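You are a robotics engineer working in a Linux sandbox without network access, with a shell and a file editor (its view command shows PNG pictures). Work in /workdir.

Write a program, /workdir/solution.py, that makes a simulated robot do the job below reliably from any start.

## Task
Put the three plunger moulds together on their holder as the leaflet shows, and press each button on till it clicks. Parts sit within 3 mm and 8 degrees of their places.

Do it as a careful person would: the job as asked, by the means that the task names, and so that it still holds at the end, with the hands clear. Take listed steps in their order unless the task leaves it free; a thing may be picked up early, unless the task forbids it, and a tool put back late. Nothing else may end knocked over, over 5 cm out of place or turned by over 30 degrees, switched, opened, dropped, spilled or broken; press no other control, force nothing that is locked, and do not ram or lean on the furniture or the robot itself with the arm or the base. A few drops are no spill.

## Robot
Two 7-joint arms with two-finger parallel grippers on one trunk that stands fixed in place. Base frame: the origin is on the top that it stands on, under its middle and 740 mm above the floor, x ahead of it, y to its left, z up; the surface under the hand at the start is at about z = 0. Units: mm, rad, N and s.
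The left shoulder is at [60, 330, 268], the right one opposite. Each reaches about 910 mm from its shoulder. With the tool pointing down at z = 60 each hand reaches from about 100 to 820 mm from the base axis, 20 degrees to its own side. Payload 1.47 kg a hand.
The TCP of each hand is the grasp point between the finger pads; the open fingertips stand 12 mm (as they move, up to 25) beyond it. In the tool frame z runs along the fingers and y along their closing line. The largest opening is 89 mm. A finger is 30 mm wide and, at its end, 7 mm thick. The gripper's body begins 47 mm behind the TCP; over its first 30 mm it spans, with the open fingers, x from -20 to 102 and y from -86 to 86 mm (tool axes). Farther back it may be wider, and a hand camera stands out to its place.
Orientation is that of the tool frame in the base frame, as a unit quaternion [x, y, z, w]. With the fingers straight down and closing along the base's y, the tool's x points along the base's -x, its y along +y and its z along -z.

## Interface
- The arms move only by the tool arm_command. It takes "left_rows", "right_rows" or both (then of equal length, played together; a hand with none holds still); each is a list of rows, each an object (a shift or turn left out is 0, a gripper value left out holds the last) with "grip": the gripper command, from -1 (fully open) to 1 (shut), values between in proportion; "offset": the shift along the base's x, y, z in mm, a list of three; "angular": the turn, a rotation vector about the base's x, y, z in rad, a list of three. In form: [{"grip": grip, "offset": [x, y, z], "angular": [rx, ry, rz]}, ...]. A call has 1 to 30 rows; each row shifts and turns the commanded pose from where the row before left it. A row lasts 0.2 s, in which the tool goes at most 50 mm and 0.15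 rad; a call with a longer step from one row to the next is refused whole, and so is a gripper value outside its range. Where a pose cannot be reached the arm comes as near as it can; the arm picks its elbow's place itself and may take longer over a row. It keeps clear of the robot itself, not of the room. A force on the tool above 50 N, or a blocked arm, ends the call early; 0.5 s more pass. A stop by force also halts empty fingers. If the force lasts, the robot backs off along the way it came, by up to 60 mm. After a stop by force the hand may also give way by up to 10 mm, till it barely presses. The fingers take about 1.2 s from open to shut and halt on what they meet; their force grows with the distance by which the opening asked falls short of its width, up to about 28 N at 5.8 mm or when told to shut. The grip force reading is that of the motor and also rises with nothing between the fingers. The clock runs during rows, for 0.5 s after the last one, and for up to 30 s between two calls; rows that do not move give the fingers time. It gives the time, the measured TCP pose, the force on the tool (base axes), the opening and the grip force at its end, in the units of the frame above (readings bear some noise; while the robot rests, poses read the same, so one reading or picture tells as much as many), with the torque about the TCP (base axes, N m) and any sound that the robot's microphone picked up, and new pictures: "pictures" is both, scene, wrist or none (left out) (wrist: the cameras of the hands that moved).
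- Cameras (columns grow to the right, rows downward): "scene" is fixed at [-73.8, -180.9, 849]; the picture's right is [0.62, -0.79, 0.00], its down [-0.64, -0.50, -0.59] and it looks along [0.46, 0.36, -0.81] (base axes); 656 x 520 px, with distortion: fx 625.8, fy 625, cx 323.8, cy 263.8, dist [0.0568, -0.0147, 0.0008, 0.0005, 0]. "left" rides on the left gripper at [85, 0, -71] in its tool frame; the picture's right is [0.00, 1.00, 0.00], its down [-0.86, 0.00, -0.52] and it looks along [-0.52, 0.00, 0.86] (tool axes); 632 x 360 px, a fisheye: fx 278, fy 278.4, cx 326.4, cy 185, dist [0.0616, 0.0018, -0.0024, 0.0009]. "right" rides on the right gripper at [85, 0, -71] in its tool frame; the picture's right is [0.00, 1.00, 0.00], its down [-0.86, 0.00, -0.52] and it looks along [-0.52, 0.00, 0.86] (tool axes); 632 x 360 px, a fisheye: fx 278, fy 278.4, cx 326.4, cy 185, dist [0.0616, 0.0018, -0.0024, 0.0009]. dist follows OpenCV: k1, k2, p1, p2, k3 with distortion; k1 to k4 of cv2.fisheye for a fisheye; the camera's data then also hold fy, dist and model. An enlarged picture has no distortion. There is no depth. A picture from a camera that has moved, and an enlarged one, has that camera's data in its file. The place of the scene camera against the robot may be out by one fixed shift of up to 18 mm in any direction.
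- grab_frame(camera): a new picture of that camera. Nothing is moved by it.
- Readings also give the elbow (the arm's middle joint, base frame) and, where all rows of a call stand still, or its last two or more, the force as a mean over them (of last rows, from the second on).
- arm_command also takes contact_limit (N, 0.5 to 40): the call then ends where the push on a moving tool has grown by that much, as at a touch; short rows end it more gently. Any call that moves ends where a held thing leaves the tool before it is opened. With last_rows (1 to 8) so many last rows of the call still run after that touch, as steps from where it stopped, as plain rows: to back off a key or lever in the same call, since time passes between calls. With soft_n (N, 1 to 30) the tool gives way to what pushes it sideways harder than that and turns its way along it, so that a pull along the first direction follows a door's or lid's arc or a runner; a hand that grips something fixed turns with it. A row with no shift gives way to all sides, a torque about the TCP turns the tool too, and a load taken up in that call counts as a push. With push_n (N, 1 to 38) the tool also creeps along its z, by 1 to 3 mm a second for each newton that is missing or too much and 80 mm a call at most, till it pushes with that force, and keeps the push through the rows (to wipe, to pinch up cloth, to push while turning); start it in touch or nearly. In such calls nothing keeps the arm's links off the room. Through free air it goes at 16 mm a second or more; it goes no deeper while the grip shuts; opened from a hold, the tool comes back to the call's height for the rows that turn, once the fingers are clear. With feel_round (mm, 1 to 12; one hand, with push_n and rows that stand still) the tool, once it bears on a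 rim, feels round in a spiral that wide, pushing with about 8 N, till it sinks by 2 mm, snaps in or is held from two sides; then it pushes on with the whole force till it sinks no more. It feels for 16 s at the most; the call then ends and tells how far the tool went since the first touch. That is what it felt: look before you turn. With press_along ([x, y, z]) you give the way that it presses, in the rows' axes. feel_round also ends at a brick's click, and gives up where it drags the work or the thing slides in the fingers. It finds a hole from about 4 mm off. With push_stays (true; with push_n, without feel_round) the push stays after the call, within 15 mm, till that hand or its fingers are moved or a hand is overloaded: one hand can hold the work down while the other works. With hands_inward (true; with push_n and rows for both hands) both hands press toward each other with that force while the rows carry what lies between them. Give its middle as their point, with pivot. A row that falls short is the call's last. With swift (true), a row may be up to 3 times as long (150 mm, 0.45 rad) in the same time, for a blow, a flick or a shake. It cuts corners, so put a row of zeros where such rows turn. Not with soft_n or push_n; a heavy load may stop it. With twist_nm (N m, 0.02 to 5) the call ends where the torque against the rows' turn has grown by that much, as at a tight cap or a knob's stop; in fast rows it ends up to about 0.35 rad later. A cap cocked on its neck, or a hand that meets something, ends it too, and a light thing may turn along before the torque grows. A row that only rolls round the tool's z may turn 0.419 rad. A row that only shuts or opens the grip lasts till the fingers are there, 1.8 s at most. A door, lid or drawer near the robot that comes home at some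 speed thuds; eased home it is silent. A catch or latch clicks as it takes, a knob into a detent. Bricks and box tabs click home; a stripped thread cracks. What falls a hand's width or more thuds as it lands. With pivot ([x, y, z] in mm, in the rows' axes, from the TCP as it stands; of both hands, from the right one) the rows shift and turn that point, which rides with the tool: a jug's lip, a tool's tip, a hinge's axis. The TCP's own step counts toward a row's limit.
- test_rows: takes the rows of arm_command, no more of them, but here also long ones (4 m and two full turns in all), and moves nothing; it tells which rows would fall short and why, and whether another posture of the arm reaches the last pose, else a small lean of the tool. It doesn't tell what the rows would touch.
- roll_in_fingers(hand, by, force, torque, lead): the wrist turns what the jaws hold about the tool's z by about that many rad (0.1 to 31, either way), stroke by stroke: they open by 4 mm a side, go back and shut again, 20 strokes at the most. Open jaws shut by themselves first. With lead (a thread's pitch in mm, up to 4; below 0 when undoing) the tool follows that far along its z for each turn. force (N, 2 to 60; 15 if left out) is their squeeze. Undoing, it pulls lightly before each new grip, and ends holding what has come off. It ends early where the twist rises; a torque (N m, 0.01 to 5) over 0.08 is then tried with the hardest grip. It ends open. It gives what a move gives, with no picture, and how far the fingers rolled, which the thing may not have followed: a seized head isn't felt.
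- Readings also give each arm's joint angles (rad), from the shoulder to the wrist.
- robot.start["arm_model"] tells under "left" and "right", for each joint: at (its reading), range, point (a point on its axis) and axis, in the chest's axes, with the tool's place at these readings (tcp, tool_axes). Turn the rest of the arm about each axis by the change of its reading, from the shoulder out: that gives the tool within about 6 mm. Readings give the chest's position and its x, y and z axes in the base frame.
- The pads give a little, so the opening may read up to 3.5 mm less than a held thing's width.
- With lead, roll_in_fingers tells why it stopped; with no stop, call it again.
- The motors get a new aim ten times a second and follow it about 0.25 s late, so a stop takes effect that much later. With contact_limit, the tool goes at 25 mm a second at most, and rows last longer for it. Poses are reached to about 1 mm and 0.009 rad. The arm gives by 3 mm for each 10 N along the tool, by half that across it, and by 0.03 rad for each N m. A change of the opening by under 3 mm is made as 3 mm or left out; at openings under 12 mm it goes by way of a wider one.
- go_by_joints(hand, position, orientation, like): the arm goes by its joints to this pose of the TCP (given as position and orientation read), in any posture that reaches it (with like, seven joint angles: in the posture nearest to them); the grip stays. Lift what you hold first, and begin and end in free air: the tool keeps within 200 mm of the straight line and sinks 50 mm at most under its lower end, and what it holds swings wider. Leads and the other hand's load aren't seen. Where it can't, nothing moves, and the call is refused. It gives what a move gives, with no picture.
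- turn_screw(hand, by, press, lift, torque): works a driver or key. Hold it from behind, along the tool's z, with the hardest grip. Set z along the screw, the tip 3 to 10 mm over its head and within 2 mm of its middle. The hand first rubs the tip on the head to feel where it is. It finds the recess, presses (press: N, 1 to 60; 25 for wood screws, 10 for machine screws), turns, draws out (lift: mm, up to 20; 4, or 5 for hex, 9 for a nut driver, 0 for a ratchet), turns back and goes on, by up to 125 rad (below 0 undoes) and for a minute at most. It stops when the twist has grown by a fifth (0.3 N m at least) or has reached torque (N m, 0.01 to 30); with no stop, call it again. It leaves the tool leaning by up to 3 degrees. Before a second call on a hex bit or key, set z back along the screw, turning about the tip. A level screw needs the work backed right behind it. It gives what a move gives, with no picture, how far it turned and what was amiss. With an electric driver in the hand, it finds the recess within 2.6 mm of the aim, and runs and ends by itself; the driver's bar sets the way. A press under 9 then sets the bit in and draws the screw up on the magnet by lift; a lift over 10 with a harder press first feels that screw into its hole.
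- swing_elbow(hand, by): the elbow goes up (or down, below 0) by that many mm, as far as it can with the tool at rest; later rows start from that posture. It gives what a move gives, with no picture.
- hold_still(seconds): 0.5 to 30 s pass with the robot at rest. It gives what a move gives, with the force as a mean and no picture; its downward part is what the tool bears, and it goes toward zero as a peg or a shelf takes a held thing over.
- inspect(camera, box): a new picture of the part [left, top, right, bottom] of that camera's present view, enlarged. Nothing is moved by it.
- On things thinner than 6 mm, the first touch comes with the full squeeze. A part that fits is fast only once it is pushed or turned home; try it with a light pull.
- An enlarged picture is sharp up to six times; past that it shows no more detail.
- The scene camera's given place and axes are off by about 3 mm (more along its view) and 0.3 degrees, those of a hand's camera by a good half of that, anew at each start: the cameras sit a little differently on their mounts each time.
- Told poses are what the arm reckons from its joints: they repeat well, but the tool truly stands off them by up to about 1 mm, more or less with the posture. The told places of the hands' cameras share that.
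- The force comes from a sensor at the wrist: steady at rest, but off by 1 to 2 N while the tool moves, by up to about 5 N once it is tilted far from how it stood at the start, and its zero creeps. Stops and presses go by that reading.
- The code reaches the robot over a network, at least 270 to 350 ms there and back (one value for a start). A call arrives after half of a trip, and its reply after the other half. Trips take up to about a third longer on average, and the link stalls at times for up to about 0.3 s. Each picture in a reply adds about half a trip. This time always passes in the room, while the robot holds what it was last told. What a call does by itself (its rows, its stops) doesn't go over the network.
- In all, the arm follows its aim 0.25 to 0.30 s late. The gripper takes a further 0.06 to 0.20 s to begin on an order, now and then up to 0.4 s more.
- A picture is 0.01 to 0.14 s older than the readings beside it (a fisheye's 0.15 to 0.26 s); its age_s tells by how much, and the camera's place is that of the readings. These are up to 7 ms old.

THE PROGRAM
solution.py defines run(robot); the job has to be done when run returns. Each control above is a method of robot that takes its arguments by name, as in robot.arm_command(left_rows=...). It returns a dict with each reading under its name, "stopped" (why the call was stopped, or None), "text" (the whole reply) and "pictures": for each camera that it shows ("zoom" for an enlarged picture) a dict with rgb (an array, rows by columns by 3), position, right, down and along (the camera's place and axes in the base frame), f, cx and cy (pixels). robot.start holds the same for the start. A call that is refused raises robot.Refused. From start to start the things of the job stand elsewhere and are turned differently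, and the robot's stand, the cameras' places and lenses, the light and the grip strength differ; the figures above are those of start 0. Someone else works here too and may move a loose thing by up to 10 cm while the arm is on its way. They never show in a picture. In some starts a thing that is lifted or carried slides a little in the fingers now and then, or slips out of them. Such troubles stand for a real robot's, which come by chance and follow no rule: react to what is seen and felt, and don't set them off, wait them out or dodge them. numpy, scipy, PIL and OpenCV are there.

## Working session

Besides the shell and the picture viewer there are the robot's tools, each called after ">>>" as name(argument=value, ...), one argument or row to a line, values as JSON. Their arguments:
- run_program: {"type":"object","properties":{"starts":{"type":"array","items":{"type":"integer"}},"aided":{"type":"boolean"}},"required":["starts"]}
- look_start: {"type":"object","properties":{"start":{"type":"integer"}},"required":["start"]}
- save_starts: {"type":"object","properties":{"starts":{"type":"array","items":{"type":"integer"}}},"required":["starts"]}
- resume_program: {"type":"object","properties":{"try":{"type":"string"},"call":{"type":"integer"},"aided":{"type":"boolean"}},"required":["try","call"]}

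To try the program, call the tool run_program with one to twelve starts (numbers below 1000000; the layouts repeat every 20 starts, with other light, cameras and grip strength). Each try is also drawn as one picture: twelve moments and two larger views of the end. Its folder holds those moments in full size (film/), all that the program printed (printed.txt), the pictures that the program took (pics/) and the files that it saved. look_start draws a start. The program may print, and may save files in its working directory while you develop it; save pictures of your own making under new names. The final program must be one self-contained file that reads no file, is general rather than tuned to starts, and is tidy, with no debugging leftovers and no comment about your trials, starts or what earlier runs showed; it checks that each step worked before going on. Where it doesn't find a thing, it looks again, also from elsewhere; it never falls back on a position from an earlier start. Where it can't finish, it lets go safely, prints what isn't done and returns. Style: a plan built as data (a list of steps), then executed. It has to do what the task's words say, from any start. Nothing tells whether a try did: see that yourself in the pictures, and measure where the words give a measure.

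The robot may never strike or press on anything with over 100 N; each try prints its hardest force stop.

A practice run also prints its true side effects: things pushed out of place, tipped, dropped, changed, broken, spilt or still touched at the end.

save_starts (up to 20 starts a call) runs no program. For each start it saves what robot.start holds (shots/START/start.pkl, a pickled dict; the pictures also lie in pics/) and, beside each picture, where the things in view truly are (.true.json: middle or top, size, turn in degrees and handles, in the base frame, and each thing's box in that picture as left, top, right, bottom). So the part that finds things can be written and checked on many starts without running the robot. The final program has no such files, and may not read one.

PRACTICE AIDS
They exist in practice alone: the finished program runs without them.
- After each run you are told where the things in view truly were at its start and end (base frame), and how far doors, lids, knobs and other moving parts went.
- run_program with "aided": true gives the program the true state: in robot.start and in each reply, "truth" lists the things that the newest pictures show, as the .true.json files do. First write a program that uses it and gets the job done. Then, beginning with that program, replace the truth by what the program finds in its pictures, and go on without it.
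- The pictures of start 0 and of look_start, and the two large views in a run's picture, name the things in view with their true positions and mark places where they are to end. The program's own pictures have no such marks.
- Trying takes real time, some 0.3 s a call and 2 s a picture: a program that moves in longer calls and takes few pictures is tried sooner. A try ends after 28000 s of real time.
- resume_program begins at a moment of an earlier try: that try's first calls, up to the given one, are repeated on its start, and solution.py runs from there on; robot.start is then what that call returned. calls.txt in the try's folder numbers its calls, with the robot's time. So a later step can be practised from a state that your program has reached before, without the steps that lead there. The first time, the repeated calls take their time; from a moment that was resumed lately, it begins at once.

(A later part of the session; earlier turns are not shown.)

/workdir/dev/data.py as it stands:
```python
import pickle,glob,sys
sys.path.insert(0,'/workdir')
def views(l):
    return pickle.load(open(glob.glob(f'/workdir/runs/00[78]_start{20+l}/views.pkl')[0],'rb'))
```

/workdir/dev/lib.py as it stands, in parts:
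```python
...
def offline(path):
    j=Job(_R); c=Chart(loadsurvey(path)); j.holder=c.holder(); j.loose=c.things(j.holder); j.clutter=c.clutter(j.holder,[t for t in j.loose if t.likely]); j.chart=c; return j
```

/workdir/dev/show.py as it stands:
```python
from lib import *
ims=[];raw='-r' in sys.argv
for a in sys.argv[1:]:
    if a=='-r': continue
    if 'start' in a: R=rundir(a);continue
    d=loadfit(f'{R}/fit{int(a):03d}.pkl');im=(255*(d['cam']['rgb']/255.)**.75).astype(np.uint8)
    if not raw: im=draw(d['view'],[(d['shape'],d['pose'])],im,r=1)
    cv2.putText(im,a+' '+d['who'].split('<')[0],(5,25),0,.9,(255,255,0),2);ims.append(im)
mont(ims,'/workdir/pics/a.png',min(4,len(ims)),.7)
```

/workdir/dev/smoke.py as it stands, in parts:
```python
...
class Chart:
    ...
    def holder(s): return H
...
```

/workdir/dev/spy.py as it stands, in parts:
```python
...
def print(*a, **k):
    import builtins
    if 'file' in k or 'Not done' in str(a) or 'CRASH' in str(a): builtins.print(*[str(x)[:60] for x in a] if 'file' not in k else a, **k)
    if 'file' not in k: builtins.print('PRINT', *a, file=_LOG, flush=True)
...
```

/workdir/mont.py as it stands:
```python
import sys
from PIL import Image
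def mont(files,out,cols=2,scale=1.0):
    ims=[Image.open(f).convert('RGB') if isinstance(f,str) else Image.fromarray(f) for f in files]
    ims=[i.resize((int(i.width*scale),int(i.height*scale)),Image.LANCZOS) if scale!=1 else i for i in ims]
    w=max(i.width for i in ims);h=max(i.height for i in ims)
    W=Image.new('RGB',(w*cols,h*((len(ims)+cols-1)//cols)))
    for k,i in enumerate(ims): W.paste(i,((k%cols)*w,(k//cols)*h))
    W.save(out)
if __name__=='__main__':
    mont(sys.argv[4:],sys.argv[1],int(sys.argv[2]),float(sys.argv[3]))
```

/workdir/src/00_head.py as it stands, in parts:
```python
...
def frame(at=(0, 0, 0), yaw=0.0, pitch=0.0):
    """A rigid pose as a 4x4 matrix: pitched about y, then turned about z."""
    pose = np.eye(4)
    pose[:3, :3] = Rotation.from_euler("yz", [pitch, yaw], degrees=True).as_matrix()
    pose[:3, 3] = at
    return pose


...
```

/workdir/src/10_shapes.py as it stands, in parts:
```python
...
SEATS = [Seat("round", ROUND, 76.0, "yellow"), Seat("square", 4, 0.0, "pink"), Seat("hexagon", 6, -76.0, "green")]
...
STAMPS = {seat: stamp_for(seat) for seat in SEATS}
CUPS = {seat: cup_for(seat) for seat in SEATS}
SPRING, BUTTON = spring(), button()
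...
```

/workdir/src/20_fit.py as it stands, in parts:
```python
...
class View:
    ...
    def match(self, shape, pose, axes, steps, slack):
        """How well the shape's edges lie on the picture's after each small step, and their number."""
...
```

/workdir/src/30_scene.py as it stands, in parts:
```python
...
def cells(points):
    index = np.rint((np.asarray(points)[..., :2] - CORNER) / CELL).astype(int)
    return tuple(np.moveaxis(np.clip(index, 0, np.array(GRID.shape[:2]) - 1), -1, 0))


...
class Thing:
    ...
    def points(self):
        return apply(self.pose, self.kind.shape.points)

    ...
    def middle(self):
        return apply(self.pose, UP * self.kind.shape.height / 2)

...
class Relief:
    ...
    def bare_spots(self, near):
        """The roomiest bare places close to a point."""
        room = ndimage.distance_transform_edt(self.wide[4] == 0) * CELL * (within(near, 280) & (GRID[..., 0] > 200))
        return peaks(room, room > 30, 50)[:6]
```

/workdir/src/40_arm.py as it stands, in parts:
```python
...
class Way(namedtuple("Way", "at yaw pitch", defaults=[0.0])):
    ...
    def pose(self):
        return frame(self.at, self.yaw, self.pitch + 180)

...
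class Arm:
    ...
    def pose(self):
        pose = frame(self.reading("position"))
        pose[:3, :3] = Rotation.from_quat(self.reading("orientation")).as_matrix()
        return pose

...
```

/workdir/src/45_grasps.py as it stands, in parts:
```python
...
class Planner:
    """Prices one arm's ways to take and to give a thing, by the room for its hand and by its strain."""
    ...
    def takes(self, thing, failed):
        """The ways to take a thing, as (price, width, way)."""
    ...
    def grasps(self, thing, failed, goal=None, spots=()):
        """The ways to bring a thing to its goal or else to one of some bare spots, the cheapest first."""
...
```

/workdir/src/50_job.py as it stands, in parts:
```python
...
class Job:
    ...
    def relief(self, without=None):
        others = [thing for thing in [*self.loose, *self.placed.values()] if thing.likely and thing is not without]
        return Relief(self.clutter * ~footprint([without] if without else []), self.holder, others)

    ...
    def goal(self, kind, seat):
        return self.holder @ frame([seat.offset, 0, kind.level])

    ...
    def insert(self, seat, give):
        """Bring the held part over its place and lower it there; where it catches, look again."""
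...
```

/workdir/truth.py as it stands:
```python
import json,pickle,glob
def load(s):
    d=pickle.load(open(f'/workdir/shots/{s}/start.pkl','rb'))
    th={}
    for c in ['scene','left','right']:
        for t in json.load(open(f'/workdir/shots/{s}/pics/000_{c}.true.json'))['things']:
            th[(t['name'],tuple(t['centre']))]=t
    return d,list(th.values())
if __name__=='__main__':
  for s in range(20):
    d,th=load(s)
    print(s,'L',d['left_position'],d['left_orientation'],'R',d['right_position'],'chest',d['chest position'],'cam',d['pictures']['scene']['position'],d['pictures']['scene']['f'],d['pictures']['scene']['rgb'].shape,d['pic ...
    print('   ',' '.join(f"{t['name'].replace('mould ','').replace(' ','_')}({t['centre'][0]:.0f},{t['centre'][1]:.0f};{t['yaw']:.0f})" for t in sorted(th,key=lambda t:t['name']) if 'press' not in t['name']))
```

```bash
cd /workdir; awk '/^#322 /,/^PRINT/' runs/019_start100/log.txt | cut -c1-200 | tail -5;  awk '/^#400 /,/^PRINT/' runs/019_start93/log.txt | cut -c1-200 | tail; grep -c SURVEY runs/019_start{100,93}/log.txt; grep -n 'SURVEY\|^#322\|^#400' runs/019_start100/log.txt | cut -c1-20; python - <<'E'
import glob,re,collections,numpy as np
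S=collections.defaultdict(list)
for f in sorted(glob.glob('/workdir/runs/01[3589]*/log.txt')):
    for l in open(f):
        m=re.match(r'\s+fit\d+ (examine|pick|sight_held|sight_goal|check_place) +(\{.*\})? ?([a-z ]+) \[([^\]]*)\].* s([\d.]+) err \[([^\]]*)\](?: yaw \S+)? (.*)',l)
        if m:
            e=np.linalg.norm(np.array(m[6].split(),float)); ok=e<4 and m[7].replace('mould ','').strip()==m[3].strip()
            S[m[3].strip(),m[1]+('T' if m[2] else ''),ok].append(float(m[5]))
for k in sorted(S):
    v=np.sort(S[k])
    if k[2]: print(k[:2],len(v),'true low',v[:4],'med',np.median(v),'| false high',np.sort(S.get((*k[:2],False),[]))[::-1][:5])
E
```

```text
#322 t588 follow<fetch<mount l [205.5 -86.9 122. ] F [ 0.3  0.7 -0.7] w 52.7 0.0 E [ 75 263 557]   
   fit046 examine  round cup [211.3 -84.4  -0.2   0.    0. ] s0.21 err [ 4.3 -1.4 -4.2] round mould cup
   fit047 examine {'toppled': True} round cup [216.6 -95.   17.3 123.7  90. ] s0.92 err [ 1.2  0.5 -1.7] round mould cup
== round cup [208.2 -82.5  17.3]
PRINT To put the round cup over its stamp: there is no clear way to take the round cup.
#400 t624 follow<fetch<mount l [413.8  90.4 124.9] F [0.1 0.3 0.1] w 29.1 0.0 E [104 297 560]   
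   fit068 examine  spring [423.1  79.2  -0.6 157.9   0. ] s0.22 err [ 7.1 -7.8  2.4] mould spring
   fit069 examine {'toppled': True} spring [409.5  95.4   6.  -48.1  90. ] s0.40 err [ 0.2  1.  -1. ] mould spring
== spring [416.2  88.    6. ]
PRINT To put a spring on the hexagon mould: there is no clear way to take the spring.
runs/019_start100/log.txt:13
runs/019_start93/log.txt:14
15:SURVEY [343.1 140
43:SURVEY [343.  141
65:SURVEY [343.1 141
104:SURVEY [343.  14
149:SURVEY [343.1 14
247:SURVEY [343.1 14
283:SURVEY [343.1 14
322:SURVEY [343.1 14
326:#322 t588 follow
349:SURVEY [343.1 14
384:SURVEY [343.1 14
402:#400 t730 soar<l
419:SURVEY [343.1 14
448:SURVEY [343.1 14
487:SURVEY [343.1 14
('button', 'check_place') 111 true low [0.92 1.02 1.02 1.02] med 1.13 | false high [0.31 0.28 0.28 0.27 0.27]
('button', 'examine') 129 true low [0.45 0.77 0.85 0.85] med 1.1 | false high [0.9  0.89 0.89]
('button', 'examineT') 12 true low [0.77 0.78 0.8  0.82] med 0.86 | false high []
('button', 'pick') 123 true low [0.67 0.75 0.77 0.8 ] med 1.24 | false high [0.76 0.73 0.25 0.2  0.18]
('button', 'sight_held') 123 true low [0.69 0.69 0.71 0.71] med 1.07 | false high [0.84 0.84 0.83 0.83 0.82]
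('hexagon cup', 'check_place') 77 true low [0.75 0.75 0.75 0.75] med 0.85 | false high []
('hexagon cup', 'examine') 45 true low [0.68 0.69 0.7  0.7 ] med 0.83 | false high []
('hexagon cup', 'pick') 43 true low [0.63 0.65 0.66 0.67] med 0.73 | false high []
('hexagon cup', 'sight_goal') 95 true low [0.66 0.67 0.68 0.7 ] med 0.84 | false high []
('hexagon cup', 'sight_held') 41 true low [0.59 0.59 0.61 0.63] med 0.67 | false high []
('hexagon stamp', 'check_place') 67 true low [0.48 0.51 0.58 0.61] med 0.7 | false high []
('hexagon stamp', 'examine') 63 true low [0.49 0.5  0.52 0.54] med 0.66 | false high [0.08]
('hexagon stamp', 'pick') 48 true low [0.53 0.53 0.54 0.57] med 0.61 | false high []
('hexagon stamp', 'sight_goal') 41 true low [0.47 0.51 0.51 0.52] med 0.56 | false high []
('hexagon stamp', 'sight_held') 47 true low [0.45 0.46 0.46 0.48] med 0.53 | false high []
('round cup', 'check_place') 54 true low [0.78 0.81 0.82 0.82] med 0.93 | false high []
('round cup', 'examine') 51 true low [0.73 0.73 0.73 0.73] med 0.89 | false high [0.5  0.49 0.45 0.45 0.27]
('round cup', 'examineT') 3 true low [0.85 0.92 0.98] med 0.92 | false high [0.6  0.4  0.37 0.36]
('round cup', 'pick') 51 true low [0.7  0.73 0.75 0.76] med 0.83 | false high [0.31 0.14 0.07]
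('round cup', 'sight_goal') 84 true low [0.7  0.76 0.78 0.78] med 0.945 | false high []
('round cup', 'sight_held') 43 true low [0.74 0.77 0.78 0.78] med 0.83 | false high []
('round stamp', 'check_place') 55 true low [0.62 0.62 0.63 0.64] med 0.75 | false high []
('round stamp', 'examine') 53 true low [0.58 0.6  0.61 0.61] med 0.68 | false high [0.13 0.13 0.1  0.07 0.05]
('round stamp', 'examineT') 5 true low [0.62 0.63 0.67 0.71] med 0.67 | false high []
('round stamp', 'pick') 58 true low [0.54 0.57 0.57 0.58] med 0.65 | false high []
('round stamp', 'sight_goal') 43 true low [0.57 0.58 0.59 0.6 ] med 0.65 | false high []
('round stamp', 'sight_held') 48 true low [0.49 0.5  0.52 0.52] med 0.57 | false high []
('spring', 'check_place') 772 true low [0.46 0.46 0.47 0.47] med 0.58 | false high []
('spring', 'examine') 142 true low [0.12 0.16 0.23 0.45] med 0.53 | false high [0.59 0.28 0.28 0.27 0.27]
('spring', 'examineT') 18 true low [0.24 0.25 0.26 0.26] med 0.29500000000000004 | false high [0.47 0.46 0.45 0.44 0.44]
('spring', 'pick') 138 true low [0.49 0.49 0.5  0.51] med 0.585 | false high [0.06 0.04 0.03 0.02 0.02]
('spring', 'sight_held') 124 true low [0.51 0.52 0.52 0.52] med 0.61 | false high []
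('square cup', 'check_place') 38 true low [0.64 0.65 0.65 0.66] med 0.805 | false high [0.41 0.4  0.38 0.31 0.29]
('square cup', 'examine') 48 true low [0.49 0.72 0.73 0.73] med 0.835 | false high [0.67 0.67 0.66 0.66 0.65]
('square cup', 'examineT') 5 true low [0.48 0.49 0.5  0.77] med 0.5 | false high []
('square cup', 'pick') 48 true low [0.73 0.74 0.74 0.74] med 0.8 | false high [0.65 0.65 0.65 0.64 0.64]
('square cup', 'sight_goal') 79 true low [0.55 0.56 0.58 0.59] med 0.71 | false high []
('square cup', 'sight_held') 42 true low [0.65 0.67 0.68 0.69] med 0.75 | false high [0.55 0.55 0.55 0.55 0.55]
('square stamp', 'check_place') 66 true low [0.61 0.63 0.64 0.64] med 0.71 | false high []
('square stamp', 'examine') 60 true low [0.47 0.5  0.56 0.57] med 0.63 | false high [0.19 0.19 0.09]
('square stamp', 'examineT') 4 true low [0.61 0.64 0.67 0.71] med 0.655 | false high [0.18]
('square stamp', 'pick') 56 true low [0.5  0.54 0.54 0.55] med 0.59 | false high []
('square stamp', 'sight_goal') 63 true low [0.  0.  0.  0.5] med 0.6 | false high []
('square stamp', 'sight_held') 48 true low [0.44 0.45 0.45 0.46] med 0.52 | false high []
```

```bash
cd /workdir/dev; cat > s20.py <<'E'
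from lib import *
import matplotlib
E
cat > s20.py <<'E'
from lib import *
ims=[]
def case(run,n,kind,pose):
    j=offline(f'/workdir/runs/019_start{run}/survey{n}.pkl')
    t=min(j.loose,key=lambda t:np.linalg.norm(t.middle[:2]-pose[:2,3])); print(run,t.kind.name,t.middle,t.score)
    t.kind,t.pose,t.sure=kind,pose,True
    for s in SEATS:
        for k in (STAMPS[s],CUPS[s]): j.placed[k,s]=Thing(k,j.goal(k,s),1,True)
    rel=j.relief(without=t); sp=rel.bare_spots(j.holder[:3,3]); print(len(sp))
    for nme,a in j.arms.items():
        P=Planner(a,rel); tk=list(P.takes(t,[])); print(nme,len(tk),[(round(p,1),round(w.yaw),w.pitch) for p,_,w in tk][:8],len(P.grasps(t,[],None,sp)))
    i,k=cells(t.middle); im=rel.wide[4][max(i-50,0):i+50,k-50:k+50][::-1,::-1]
    ims.append(cv2.resize(cv2.applyColorMap(np.clip(im*3,0,255).astype(np.uint8),cv2.COLORMAP_TURBO)[...,::-1],(400,400),interpolation=0))
case(100,9,CUPS[SEATS[0]],frame([216.6,-95,17.3],123.7,90))
case(93,7,SPRING,frame([409.5,95.4,6],-48.1,90))
case(96,5,SPRING,frame([352,167,0]))
case(94,len(glob.glob('/workdir/runs/019_start94/survey*')),BUTTON,frame([515,191,0]))
case(91,len(glob.glob('/workdir/runs/019_start91/survey*')),CUPS[SEATS[0]],frame([17,90,0]))
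mont(ims,'/workdir/pics/a.png',5,.8)
E
python s20.py; grep -B3 '#462' ../runs/019_start94/log.txt | cut -c1-200;  grep -A3 '#462' ../runs/019_start94/log.txt | cut -c1-200
```

```text
100 round cup [208. -86.  15.] 0.25835857044695315
6
left 9 [(np.float64(0.5), -146, -25), (np.float64(0.5), -146, -15), (np.float64(0.9), -146, 0), (np.float64(1.0), -146, 45), (np.float64(0.9), -326, -25), (np.float64(0.9), -326, -15), (np.float64(1.2), -326, 0), (np.float64(1.0), -326, 45)] 27
right 8 [(np.float64(0.4), -146, -25), (np.float64(0.4), -146, -15), (np.float64(0.8), -146, 0), (np.float64(10.1), 34, -25), (np.float64(6.7), 34, -15), (np.float64(2.3), 34, 0), (np.float64(2.9), 34, 45), (np.float64(3.0), 34, 60)] 24
93 spring [414.    90.     9.98] 0.5953264023815323
6
left 0 [] 0
right 0 [] 0
96 spring [352.   170.     9.98] 0.10317419272088199
6
left 0 [] 0
right 0 [] 0
94 button [514.67 189.56   7.42] 0.7180768511749416
6
left 0 [] 0
right 0 [] 0
91 round cup [17.53 91.3  15.8 ] 0.4907610650704349
6
left 0 [] 0
right 1 [(np.float64(6.8), 45, 45)] 1
#459 t784 insert<mount<run l [343.8  88.1 113.2] F [ 0.4  0.  -0.2] w 13.9 27.5 E [ 93 353 563]   
#460 t787 insert<mount<run l [343.4  88.1  77.1] F [-0.2 -0.4  0. ] w 13.9 28.2 E [ 99 318 563]   
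#461 t789 set_jaws<release<mount l [343.1  88.2  76.9] F [ 0.4 -0.2 -0.3] w 26.1 0.1 E [ 99 316 562]   
#462 t790 lift_clear<release<mount l [343.   89.  125.3] F [ 0.4 -0.2 -0.2] w 26.1 0.1 E [ 89 362 561]   
#462 t790 lift_clear<release<mount l [343.   89.  125.3] F [ 0.4 -0.2 -0.2] w 26.1 0.1 E [ 89 362 561]   
   fit076 check_place spring [344.5  88.8  45.7  77.3   0.9] moved [  1.3  -1.3   0.6 -12.6] s0.58 err [0.6 0.7 0.7] yaw -13.7 mould spring
   fit076 check_place spring [344.1  88.7  45.8 166.8   1.3] moved [  0.9  -1.4   0.6 -13. ] s0.58 err [0.3 0.6 0.8] yaw -14.2 mould spring
   fit076 check_place spring [ 343.9   88.7   46.  -103.     1.2] moved [  0.8  -1.4   0.9 -12.8] s0.58 err [0.1 0.6 1. ] yaw -14.0 mould spring
```

View /workdir/pics/a.png

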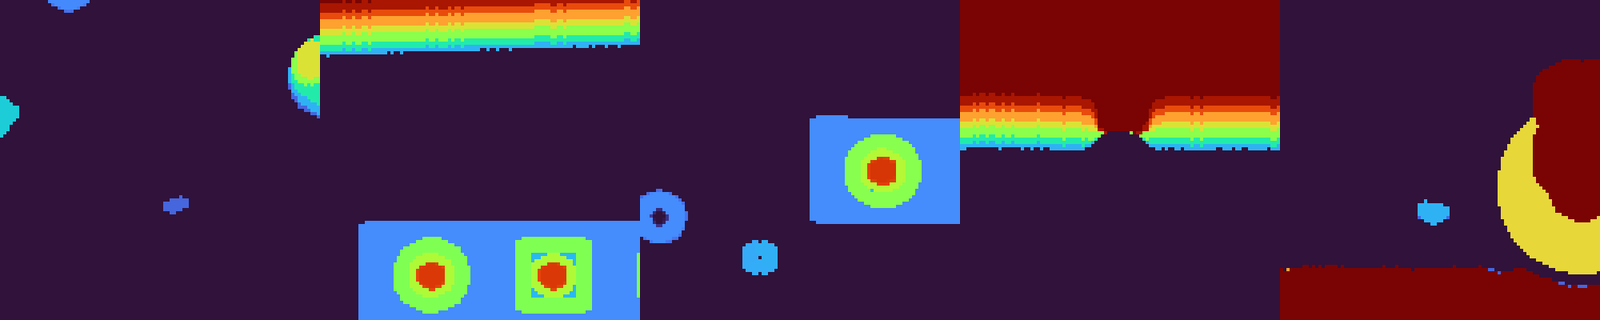

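```bash
cd /workdir; grep -h 'examine.*button' runs/019_start{99,89}/log.txt | cut -c1-150 | head -24; grep -h 'examine.*square cup' runs/019_start{97,95}/log.txt | cut -c1-150 | head -12; python - <<'E'
import sys; sys.path.insert(0,'/workdir')
from truth import load
for l in (13,14,0): print([t for t in load(l)[1] if t['name']=='leaflet'])
E
```

```text
   fit065 examine  button [434.9 261.9   0.8   0.    0. ] s1.22 err [ 0.9 -2.1  0.8] mould button
   fit070 examine  button [209.3 110.5   0.8   0.    0. ] s1.05 err [ 0.3 -1.5  0.7] mould button
   fit075 examine  button [365.1 374.9   0.1   0.    0. ] s1.10 err [ 0.1 -3.1  0.1] mould button
   fit080 examine  button [322.4 266.6  -0.7   0.    0. ] s0.85 err [ 1.4 -2.4 -0.7] mould button
   fit081 examine {'toppled': True} button [320.  268.2  15.9 180.  180. ] s0.78 err [-1.  -0.8 -0.1] mould button
   fit093 examine  button [199.5 -99.4  -0.5   0.    0. ] s0.89 err [-1.5 -4.4 -0.5] mould button
   fit094 examine {'toppled': True} button [199.3 -96.6  16.2 180.  180. ] s0.89 err [-1.7 -1.6  0.2] mould button
   fit106 examine  button [204.8 -95.4  -0.3   0.    0. ] s0.88 err [ 1.8 -1.4 -0.4] mould button
   fit107 examine {'toppled': True} button [201.8 -95.3  16.2 180.  180. ] s0.86 err [-1.2 -1.3  0.3] mould button
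   fit119 examine  button [ 200.4 -100.3   -0.3    0.     0. ] s0.87 err [ 0.4 -3.3 -0.4] mould button
   fit120 examine {'toppled': True} button [198.7 -97.7  16.1 180.  180. ] s0.80 err [-1.3 -0.7  0.2] mould button
   fit132 examine  button [200.8 -97.8  -0.4   0.    0. ] s0.89 err [-1.2 -3.8 -0.5] mould button
   fit133 examine {'toppled': True} button [200.7 -95.   16.4 180.  180. ] s0.88 err [-1.3 -1.   0.5] mould button
   fit145 examine  button [203.4 -94.8  -0.2   0.    0. ] s0.88 err [ 1.4 -1.8 -0.2] mould button
   fit146 examine {'toppled': True} button [200.4 -94.8  16.3 180.  180. ] s0.85 err [-1.6 -1.8  0.3] mould button
   fit152 examine  button [ 116.7 -103.1   -0.4    0.     0. ] s0.85 err [-0.3 -3.1 -0.5] mould button
   fit153 examine {'toppled': True} button [ 115.2 -100.7   16.4  180.   180. ] s0.77 err [-1.8 -0.7  0.4] mould button
   fit165 examine  button [200.  -96.   -0.4   0.    0. ] s0.90 err [-1.  -4.  -0.4] mould button
   fit166 examine {'toppled': True} button [199.7 -93.3  16.4 180.  180. ] s0.88 err [-1.3 -1.3  0.4] mould button
   fit068 examine  button [ 387.6 -191.8    0.2    0.     0. ] s1.10 err [2.6 1.2 0.1] mould button
   fit073 examine  button [ 239.5 -156.5    0.3    0.     0. ] s1.11 err [2.5 0.5 0.3] mould button
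   fit078 examine  button [369.1  62.4   0.6   0.    0. ] s1.11 err [2.1 1.4 0.5] mould button
   fit083 examine  button [ 359.3 -111.7   -0.5    0.     0. ] s0.90 err [ 3.3  0.3 -0.6] mould button
   fit084 examine {'toppled': True} button [ 357.  -111.5   16.8  180.   180. ] s0.86 err [1.  0.5 0.9] mould button
   fit037 examine  square cup [ 218.  -168.1    0.    -8.7    0. ] s0.83 err [ 0.  -0.1  0. ] square mould cup
   fit042 examine  square cup [154.7 -48.7   4.5  76.6   0. ] s0.64 err [-0.3  0.3  4.5] square mould cup
   fit054 examine  square cup [ 201.9 -171.6    4.4    0.7    0. ] s0.67 err [-0.1 -0.6  4.4] square mould cup
   fit066 examine  square cup [448.3 -26.7   4.2   2.1   0. ] s0.66 err [-0.7 -0.7  4.2] square mould cup
   fit078 examine  square cup [ 201.6 -171.8    4.1    1.2    0. ] s0.65 err [-0.4 -0.8  4.1] square mould cup
   fit090 examine  square cup [ 200.8 -172.9    4.2    0.5    0. ] s0.65 err [-0.2 -0.9  4.2] square mould cup
   fit102 examine  square cup [ 201.6 -171.4    4.3    0.7    0. ] s0.67 err [-0.4 -0.4  4.3] square mould cup
   fit114 examine  square cup [448.9 -61.9   4.3   0.    0. ] s0.66 err [-0.1 -0.9  4.3] square mould cup
   fit024 examine  square cup [ 62.5 -97.6  -0.1  45.9   0. ] s0.79 err [-0.5  0.4 -0.1] square mould cup
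   fit029 examine  square cup [294.2  54.2  -3.   21.9   0. ] s0.40 err [ 0.2  2.2 -4. ] square mould cup
   fit030 examine {'toppled': True} square cup [ 293.4   54.9   30.6 -158.3  180. ] s0.49 err [-0.6  2.9 -0.4] square mould cup
   fit034 examine  square cup [294.4  54.2  -2.8  22.3   0. ] s0.40 err [ 0.4  2.2 -3.8] square mould cup
[{'name': 'leaflet', 'centre': [584.0, 113.0, 133.0], 'size': [420.0, 193.0, 265.0], 'yaw': -88.0, 'tilt': 0, 'foot_top_z': [0.0, 265.0], 'box': [281, 124, 666, 421]}]
[{'name': 'leaflet', 'centre': [624.0, 113.0, 133.0], 'size': [420.0, 193.0, 265.0], 'yaw': -91.0, 'tilt': 0, 'foot_top_z': [0.0, 265.0], 'box': [192, 175, 497, 362]}]
[{'name': 'leaflet', 'centre': [622.0, 140.0, 133.0], 'size': [420.0, 193.0, 265.0], 'yaw': -90.0, 'tilt': 0, 'foot_top_z': [0.0, 265.0], 'box': [216, 100, 656, 396]}]
```

```bash
cd /workdir/dev; python show.py 019_start99 -r 75 80 93 95 019_start97 37 42 44 019_start95 30 ; python - <<'E'
import sys; sys.path.insert(0,'/workdir')
from truth import load
for l in range(20): print([(t['centre'],t['size'],t['yaw']) for t in load(l)[1] if t['name']=='leaflet'][:1],end=' ')
E
```

```text
[([622.0, 140.0, 133.0], [420.0, 193.0, 265.0], -90.0)] [([603.0, 211.0, 133.0], [420.0, 193.0, 265.0], -91.0)] [([624.0, 31.0, 133.0], [420.0, 193.0, 265.0], -90.0)] [([621.0, 18.0, 133.0], [420.0, 193.0, 265.0], -91.0)] [([572.0, 40.0, 133.0], [420.0, 193.0, 265.0], -90.0)] [([615.0, 36.0, 133.0], [420.0, 193.0, 265.0], -90.0)] [([621.0, 76.0, 133.0], [420.0, 193.0, 265.0], -90.0)] [([618.0, -44.0, 133.0], [420.0, 193.0, 265.0], -90.0)] [] [([572.0, 90.0, 133.0], [420.0, 193.0, 265.0], -90.0)] [([622.0, 40.0, 133.0], [420.0, 193.0, 265.0], -90.0)] [([617.0, 7.0, 133.0], [420.0, 193.0, 265.0], -90.0)] [([622.0, 40.0, 133.0],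 [420.0, 193.0, 265.0], -90.0)] [([584.0, 113.0, 133.0], [420.0, 193.0, 265.0], -88.0)] [([624.0, 113.0, 133.0], [420.0, 193.0, 265.0], -91.0)] [([608.0, 48.0, 133.0], [420.0, 193.0, 265.0], -91.0)] [([622.0, 40.0, 133.0], [420.0, 193.0, 265.0], -90.0)] [([622.0, 40.0, 133.0], [420.0, 193.0, 265.0], -90.0)] [([611.0, 32.0, 133.0], [420.0, 193.0, 265.0], -92.0)] [([622.0, 90.0, 133.0], [420.0, 193.0, 265.0], -90.0)] 
```

View /workdir/pics/a.png

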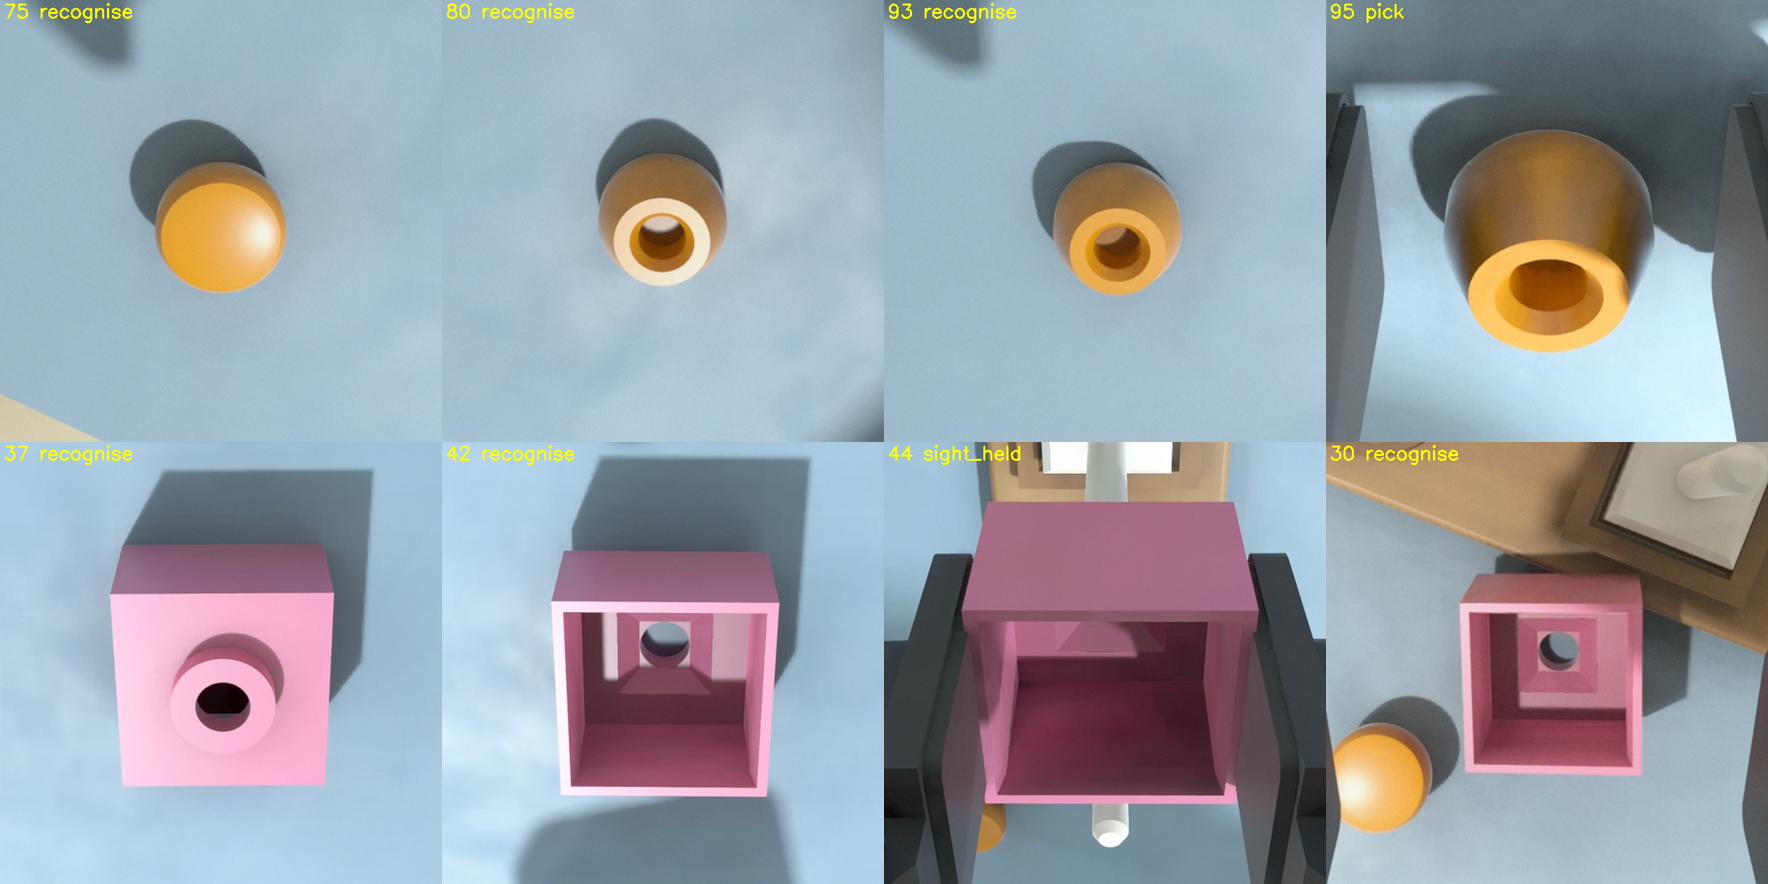

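```bash
cd /workdir/dev; cat > s21.py <<'E'
from lib import *
from truth import load
ims=[]
for r,n in (('019_start100',10),('019_start100',2),('018_start69',2),('018_start82',2),('018_start87',2),('018_start88',2),('018_start85',2),('018_start78',2),('018_start84',2),('018_start81',2)):
    j=offline(f'/workdir/runs/{r}/survey{n}.pkl'); B=[t for t in load(int(r.split('start')[1])%20)[1] if 'barrel' in t['name']][0]
    rel=j.relief(); H=np.maximum(j.clutter,0)
    for t in j.loose:
        if t.likely: np.maximum.at(H,cells(t.points),t.points[:,2])
    i,k=cells(B['centre']); im=H[i-40:i+40,k-40:k+40][::-1,::-1]
    im=cv2.resize(cv2.applyColorMap(np.clip(im*2.5,0,255).astype(np.uint8),cv2.COLORMAP_TURBO)[...,::-1],(400,400),interpolation=0)
    cv2.circle(im,(198,198),int(B['size'][0]/2*2.5),(255,255,255),1); ims.append(im)
print(B)
mont(ims,'/workdir/pics/a.png',5,.8)
E
python s21.py
```

```text
{'name': 'press barrel', 'centre': [433.0, -240.0, 44.0], 'size': [45.0, 45.0, 88.0], 'yaw': -90.0, 'tilt': 0, 'foot_top_z': [0.0, 88.0], 'box': [47, 83, 121, 143]}
```

View /workdir/pics/a.png

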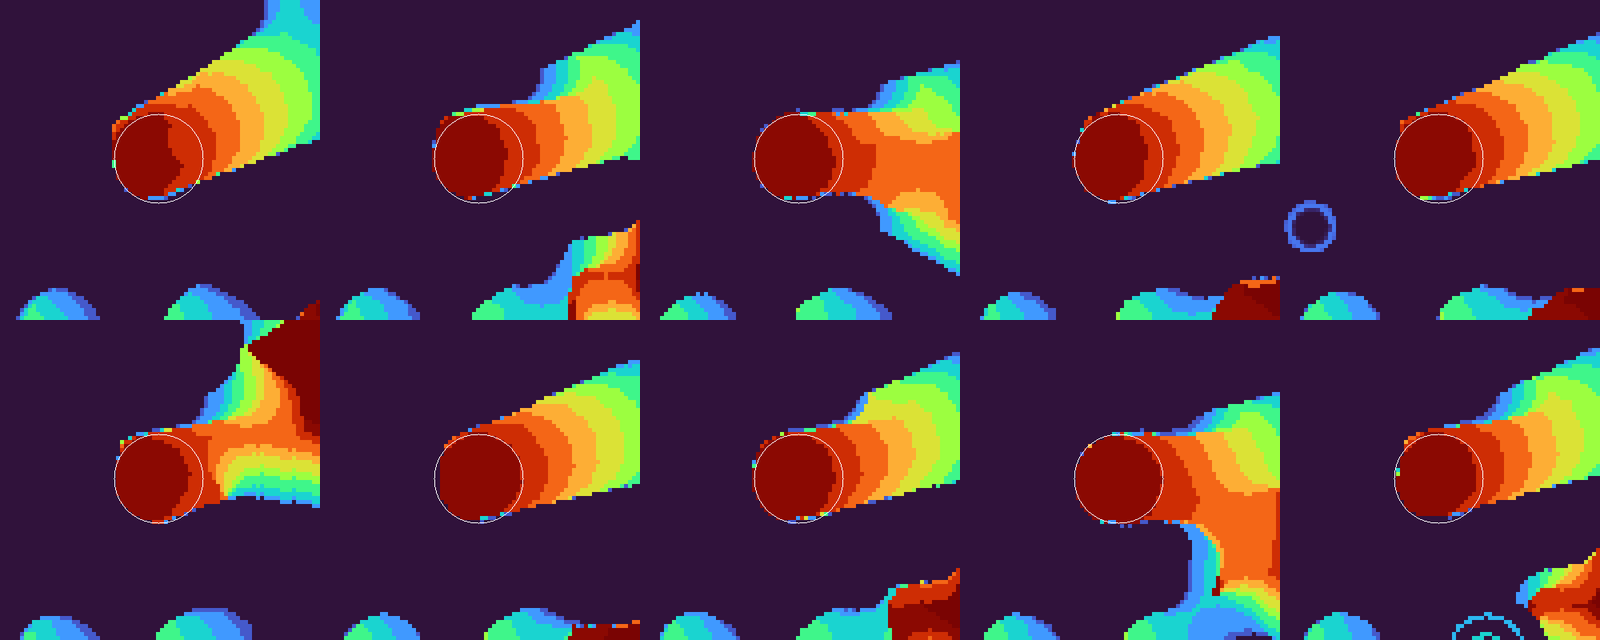

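```bash
cd /workdir; ls; wc -l src/*; cat build.sh; cat src/00_head.py src/10_shapes.py
```

```text
build.sh
dev
mont.py
pics
runs
shots
solution.py
src
start0
truth.py
   62 src/00_head.py
  148 src/10_shapes.py
   79 src/20_fit.py
  256 src/30_scene.py
  206 src/40_arm.py
  107 src/45_grasps.py
  380 src/50_job.py
 1238 total
#!/bin/sh
cd /workdir
if [ "$1" = final ]; then cat src/*.py > solution.py; else cat src/*.py dev/spy.py $1 > solution.py; fi
python -c "import ast;ast.parse(open('solution.py').read())" && wc -l solution.py
"""Assemble the three plunger moulds on their holder: stamps, cups, springs, buttons.

Lengths are in mm and angles in degrees, in the robot's base frame unless said otherwise.
"""
from collections import Counter, namedtuple
from contextlib import suppress
from dataclasses import dataclass
from functools import lru_cache

import cv2
import numpy as np
from scipy import ndimage
from scipy.spatial.transform import Rotation


# ---------------------------------------------------------------- geometry

UP = np.array([0.0, 0.0, 1.0])


def unit(v):
    return v / (np.linalg.norm(v, axis=-1, keepdims=True) + 1e-12)


def wrap(angle, period=360.0):
    return (angle + period / 2) % period - period / 2


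def frame(at=(0, 0, 0), yaw=0.0, pitch=0.0):
    """A rigid pose as a 4x4 matrix: pitched about y, then turned about z."""
    pose = np.eye(4)
    pose[:3, :3] = Rotation.from_euler("yz", [pitch, yaw], degrees=True).as_matrix()
    pose[:3, 3] = at
    return pose


def apply(pose, points):
    return np.asarray(points, float) @ pose[:3, :3].T + pose[:3, 3]


def bearing(v):
    return float(np.degrees(np.arctan2(v[1], v[0])))


def tilt(pose):
    return float(np.degrees(np.arccos(np.clip(pose[2, 2], -1, 1))))


def project(cam, points):
    """The pixels of base-frame points in a picture."""
    rel = np.atleast_2d(points) - cam["position"]
    x, y, z = rel @ cam["right"], rel @ cam["down"], rel @ cam["along"]
    if cam.get("model") == "fisheye":
        r = np.hypot(x, y) + 1e-9
        angle = np.arctan2(r, z)
        scale = angle * np.polyval([*cam["dist"][::-1], 1], angle ** 2) / r
    else:
        scale = 1 / np.maximum(z, 1e-6)
    return np.stack([cam["f"] * x * scale + cam["cx"],
                     cam.get("fy", cam["f"]) * y * scale + cam["cy"]], axis=-1) - 0.5


# ---------------------------------------------------------------- the parts

ROUND = 48


def turned(sides, profile, shift=0.0, stretch=0.0):
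    """Corner rings and face normals of a convex piece; its profile lists (apothem, height)."""
    turn = 2 * np.pi * np.arange(sides) / sides
    out = np.c_[np.cos(turn), np.sin(turn)]
    corner = np.c_[np.cos(turn + np.pi / sides), np.sin(turn + np.pi / sides)] / np.cos(np.pi / sides)
    rings = [np.c_[r * corner + np.sign(corner) * [stretch, 0] + [shift, 0], np.full(sides, z)] for r, z in profile]
    bands = [unit(np.c_[out * (z1 - z0), np.full(sides, r0 - r1)])
             for (r0, z0), (r1, z1) in zip(profile, profile[1:])]
    lid = np.tile(UP, (sides, 1))
    return rings, [-lid, *bands, lid]


def box(xs, ys, zs):
    rings, faces = turned(4, [(1, z) for z in sorted(zs)])
    return [ring * [np.ptp(xs) / 2, np.ptp(ys) / 2, 1] + [np.mean(xs), np.mean(ys), 0] for ring in rings], faces


def mouth(sides, apothem, height, shift=0.0):
    """The rim of a hole in a level face, as a line with the normals on its two sides."""
    ring = turned(sides, [(apothem, height)], shift)[0][0]
    return [(np.vstack([ring, ring[:1]]), [UP] * sides, [UP] * sides)]


def coil(inner, outer, wire, turns, height):
    """The four edges of a square wire, wound to the right with its end turns closed."""
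    wound = np.linspace(0, turns, 16 * turns + 1)
    out = np.c_[np.cos(2 * np.pi * wound), np.sin(2 * np.pi * wound), 0 * wound]
    rise = np.interp(wound, [0, 1, turns - 1, turns], [0, 1.1 * wire, height - 2.1 * wire, height - wire])
    return [(radius * out + np.outer(rise + above, UP), outward * unit(out[1:] + out[:-1]), [upward * UP] * len(out))
            for radius, outward in ((inner, -1), (outer, 1)) for above, upward in ((0, -1), (wire, 1))]


def hides(solid, eye, points):
    """Which points lie behind a convex solid, given by its faces' normals and offsets."""
    normals, offsets = solid
    at_eye, at_points = normals @ eye - offsets, points @ normals.T - offsets
    crossing = at_eye / (at_eye - at_points + 1e-12)
    enters = np.where(at_eye > 0, np.where(at_points < 0, crossing, 2), 0).max(axis=1)
    leaves = np.where((at_eye <= 0) & (at_points > 0), crossing, 1).min(axis=1)
    return enters < leaves - 1e-4


class Shape:
    """A body as points along its edges: those of convex solids, and further lines."""

    def __init__(self, solids=(), lines=(), spacing=1.2):
        self.solids, self.spacing, self.rows = [], spacing, []
        self.corners = [np.vstack(corners) for corners, _ in solids]
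        for corners, faces in solids:
            for k, ring in enumerate(corners):
                for i in range(len(ring)):
                    below, above = faces[k][i], faces[k + 1][i]
                    self.add(ring[i - 1], ring[i], below, above, below @ above < 0.85, len(self.solids))
                    if k:
                        beside = faces[k][(i + 1) % len(ring)]
                        self.add(corners[k - 1][i], ring[i], below, beside, len(ring) < ROUND, len(self.solids))
            normals = np.vstack(faces)
            self.solids.append((normals, (normals * np.vstack(corners[:1] + corners)).sum(axis=1)))
        for line, faces_a, faces_b in lines:
            for start, end, face_a, face_b in zip(line, line[1:], faces_a, faces_b):
                self.add(start, end, face_a, face_b, True, -1)
        self.points, self.tangents, self.face_a, self.face_b, self.sharp, self.owner = map(np.array, zip(*self.rows))
        self.radius = np.linalg.norm(self.points[:, :2], axis=1).max()
        self.height = self.points[:, 2].max()

    def add(self, start, end, *about):
        count = max(1, round(np.linalg.norm(end - start) / self.spacing))
        self.rows += [(start + (end - start) * (i + 0.5) / count, unit(end - start), *about) for i in range(count)]

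    def outline(self, eye):
        """How plainly each edge point shows from an eye given in the body's frame."""
        front_a = ((eye - self.points) * self.face_a).sum(axis=1) > 0
        front_b = ((eye - self.points) * self.face_b).sum(axis=1) > 0
        weights = np.where(front_a != front_b, 1.0, 0.3 * (front_a & self.sharp))
        for index, solid in enumerate(self.solids):
            others = np.flatnonzero((weights > 0) & (self.owner != index))
            weights[others] *= ~hides(solid, eye, self.points[others] + 0.02 * UP)
        return weights


Seat = namedtuple("Seat", "name sides offset colour")
SEATS = [Seat("round", ROUND, 76.0, "yellow"), Seat("square", 4, 0.0, "pink"), Seat("hexagon", 6, -76.0, "green")]
HOLDER = Shape([turned(4, [(29.8, 0), (29.8, 10)], stretch=88.2)]
               + [turned(seat.sides, [(22, 10), (22, 15)], seat.offset) for seat in SEATS],
               [line for seat in SEATS for line in mouth(seat.sides, 17, 15, seat.offset)], spacing=2.0)


def resting(shape, lean, core, roll=0.0):
    """A toppled shape's pose on the table, with the point of its axis at height core over the origin."""
    pose = frame(pitch=lean) @ frame(-core * UP, roll)
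    return frame(-UP * apply(pose, shape.points)[:, 2].min()) @ pose


@dataclass(frozen=True, eq=False)
class Kind:
    """A sort of part: how it looks, how it is held, and where it sits in its mould."""
    name: str
    colour: str
    shape: Shape
    rests: list             # the poses in which it may lie after a fall
    convincing: float       # least score of its shape in a close-up
    hold: float             # height of the fingertips over its underside
    level: float            # height of its underside in the finished mould
    entry: float            # height of its underside where it first meets the mould
    period: float = 0.0     # turn after which it fits its place again; 0 if any turn will do
    pattern: float = 0.0    # turn after which it looks the same again
    rod: float = 0.0        # thickness of the rod by which it is held, if it has one


def stamp_for(seat):
    period = 360 / seat.sides * (seat.sides < ROUND)
    shape = Shape([turned(seat.sides, [(14.2, 0), (15, 0.8), (15, 10), (13, 12)]),
                   turned(ROUND, [(4, 12), (4, 62), (2.5, 64)])])
    return Kind(seat.name + " stamp", "white", shape, [resting(shape, 102, 7)], 0.38,
                hold=32.0, level=10.0, entry=15.0, period=period, pattern=period, rod=8.0)


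def cup_for(seat):
    period = 360 / seat.sides * (seat.sides < ROUND)
    shape = Shape([turned(seat.sides, [(18.7, 0), (18.7, 25)]), turned(ROUND, [(9.05, 25), (9.05, 30)])],
                  mouth(ROUND, 4.75, 30))
    return Kind(seat.name + " cup", seat.colour, shape, [resting(shape, lean, 13) for lean in (90, 180)], 0.48,
                hold=8.0, level=15.0, entry=74.0, period=period, pattern=period)


def spring():
    shape = Shape(lines=coil(6.02, 6.74, 1.05, 8, 20), spacing=2.5)
    return Kind("spring", "steel", shape, [resting(shape, 90, 10, roll) for roll in (0, 180)], 0.41,
                hold=6.0, level=45.0, entry=74.0, pattern=360.0)


def button():
    shape = Shape([turned(ROUND, [(7.9, 0), (11.25, 7.3), (11.85, 12.4), (10.75, 15.9)])])
    return Kind("button", "orange", shape, [resting(shape, lean, 9) for lean in (65, 88, 180)], 0.7,
                hold=4.0, level=66.0, entry=74.0)


STAMPS = {seat: stamp_for(seat) for seat in SEATS}
CUPS = {seat: cup_for(seat) for seat in SEATS}
SPRING, BUTTON = spring(), button()
KINDS = [*STAMPS.values(), *CUPS.values(), SPRING, BUTTON]
```

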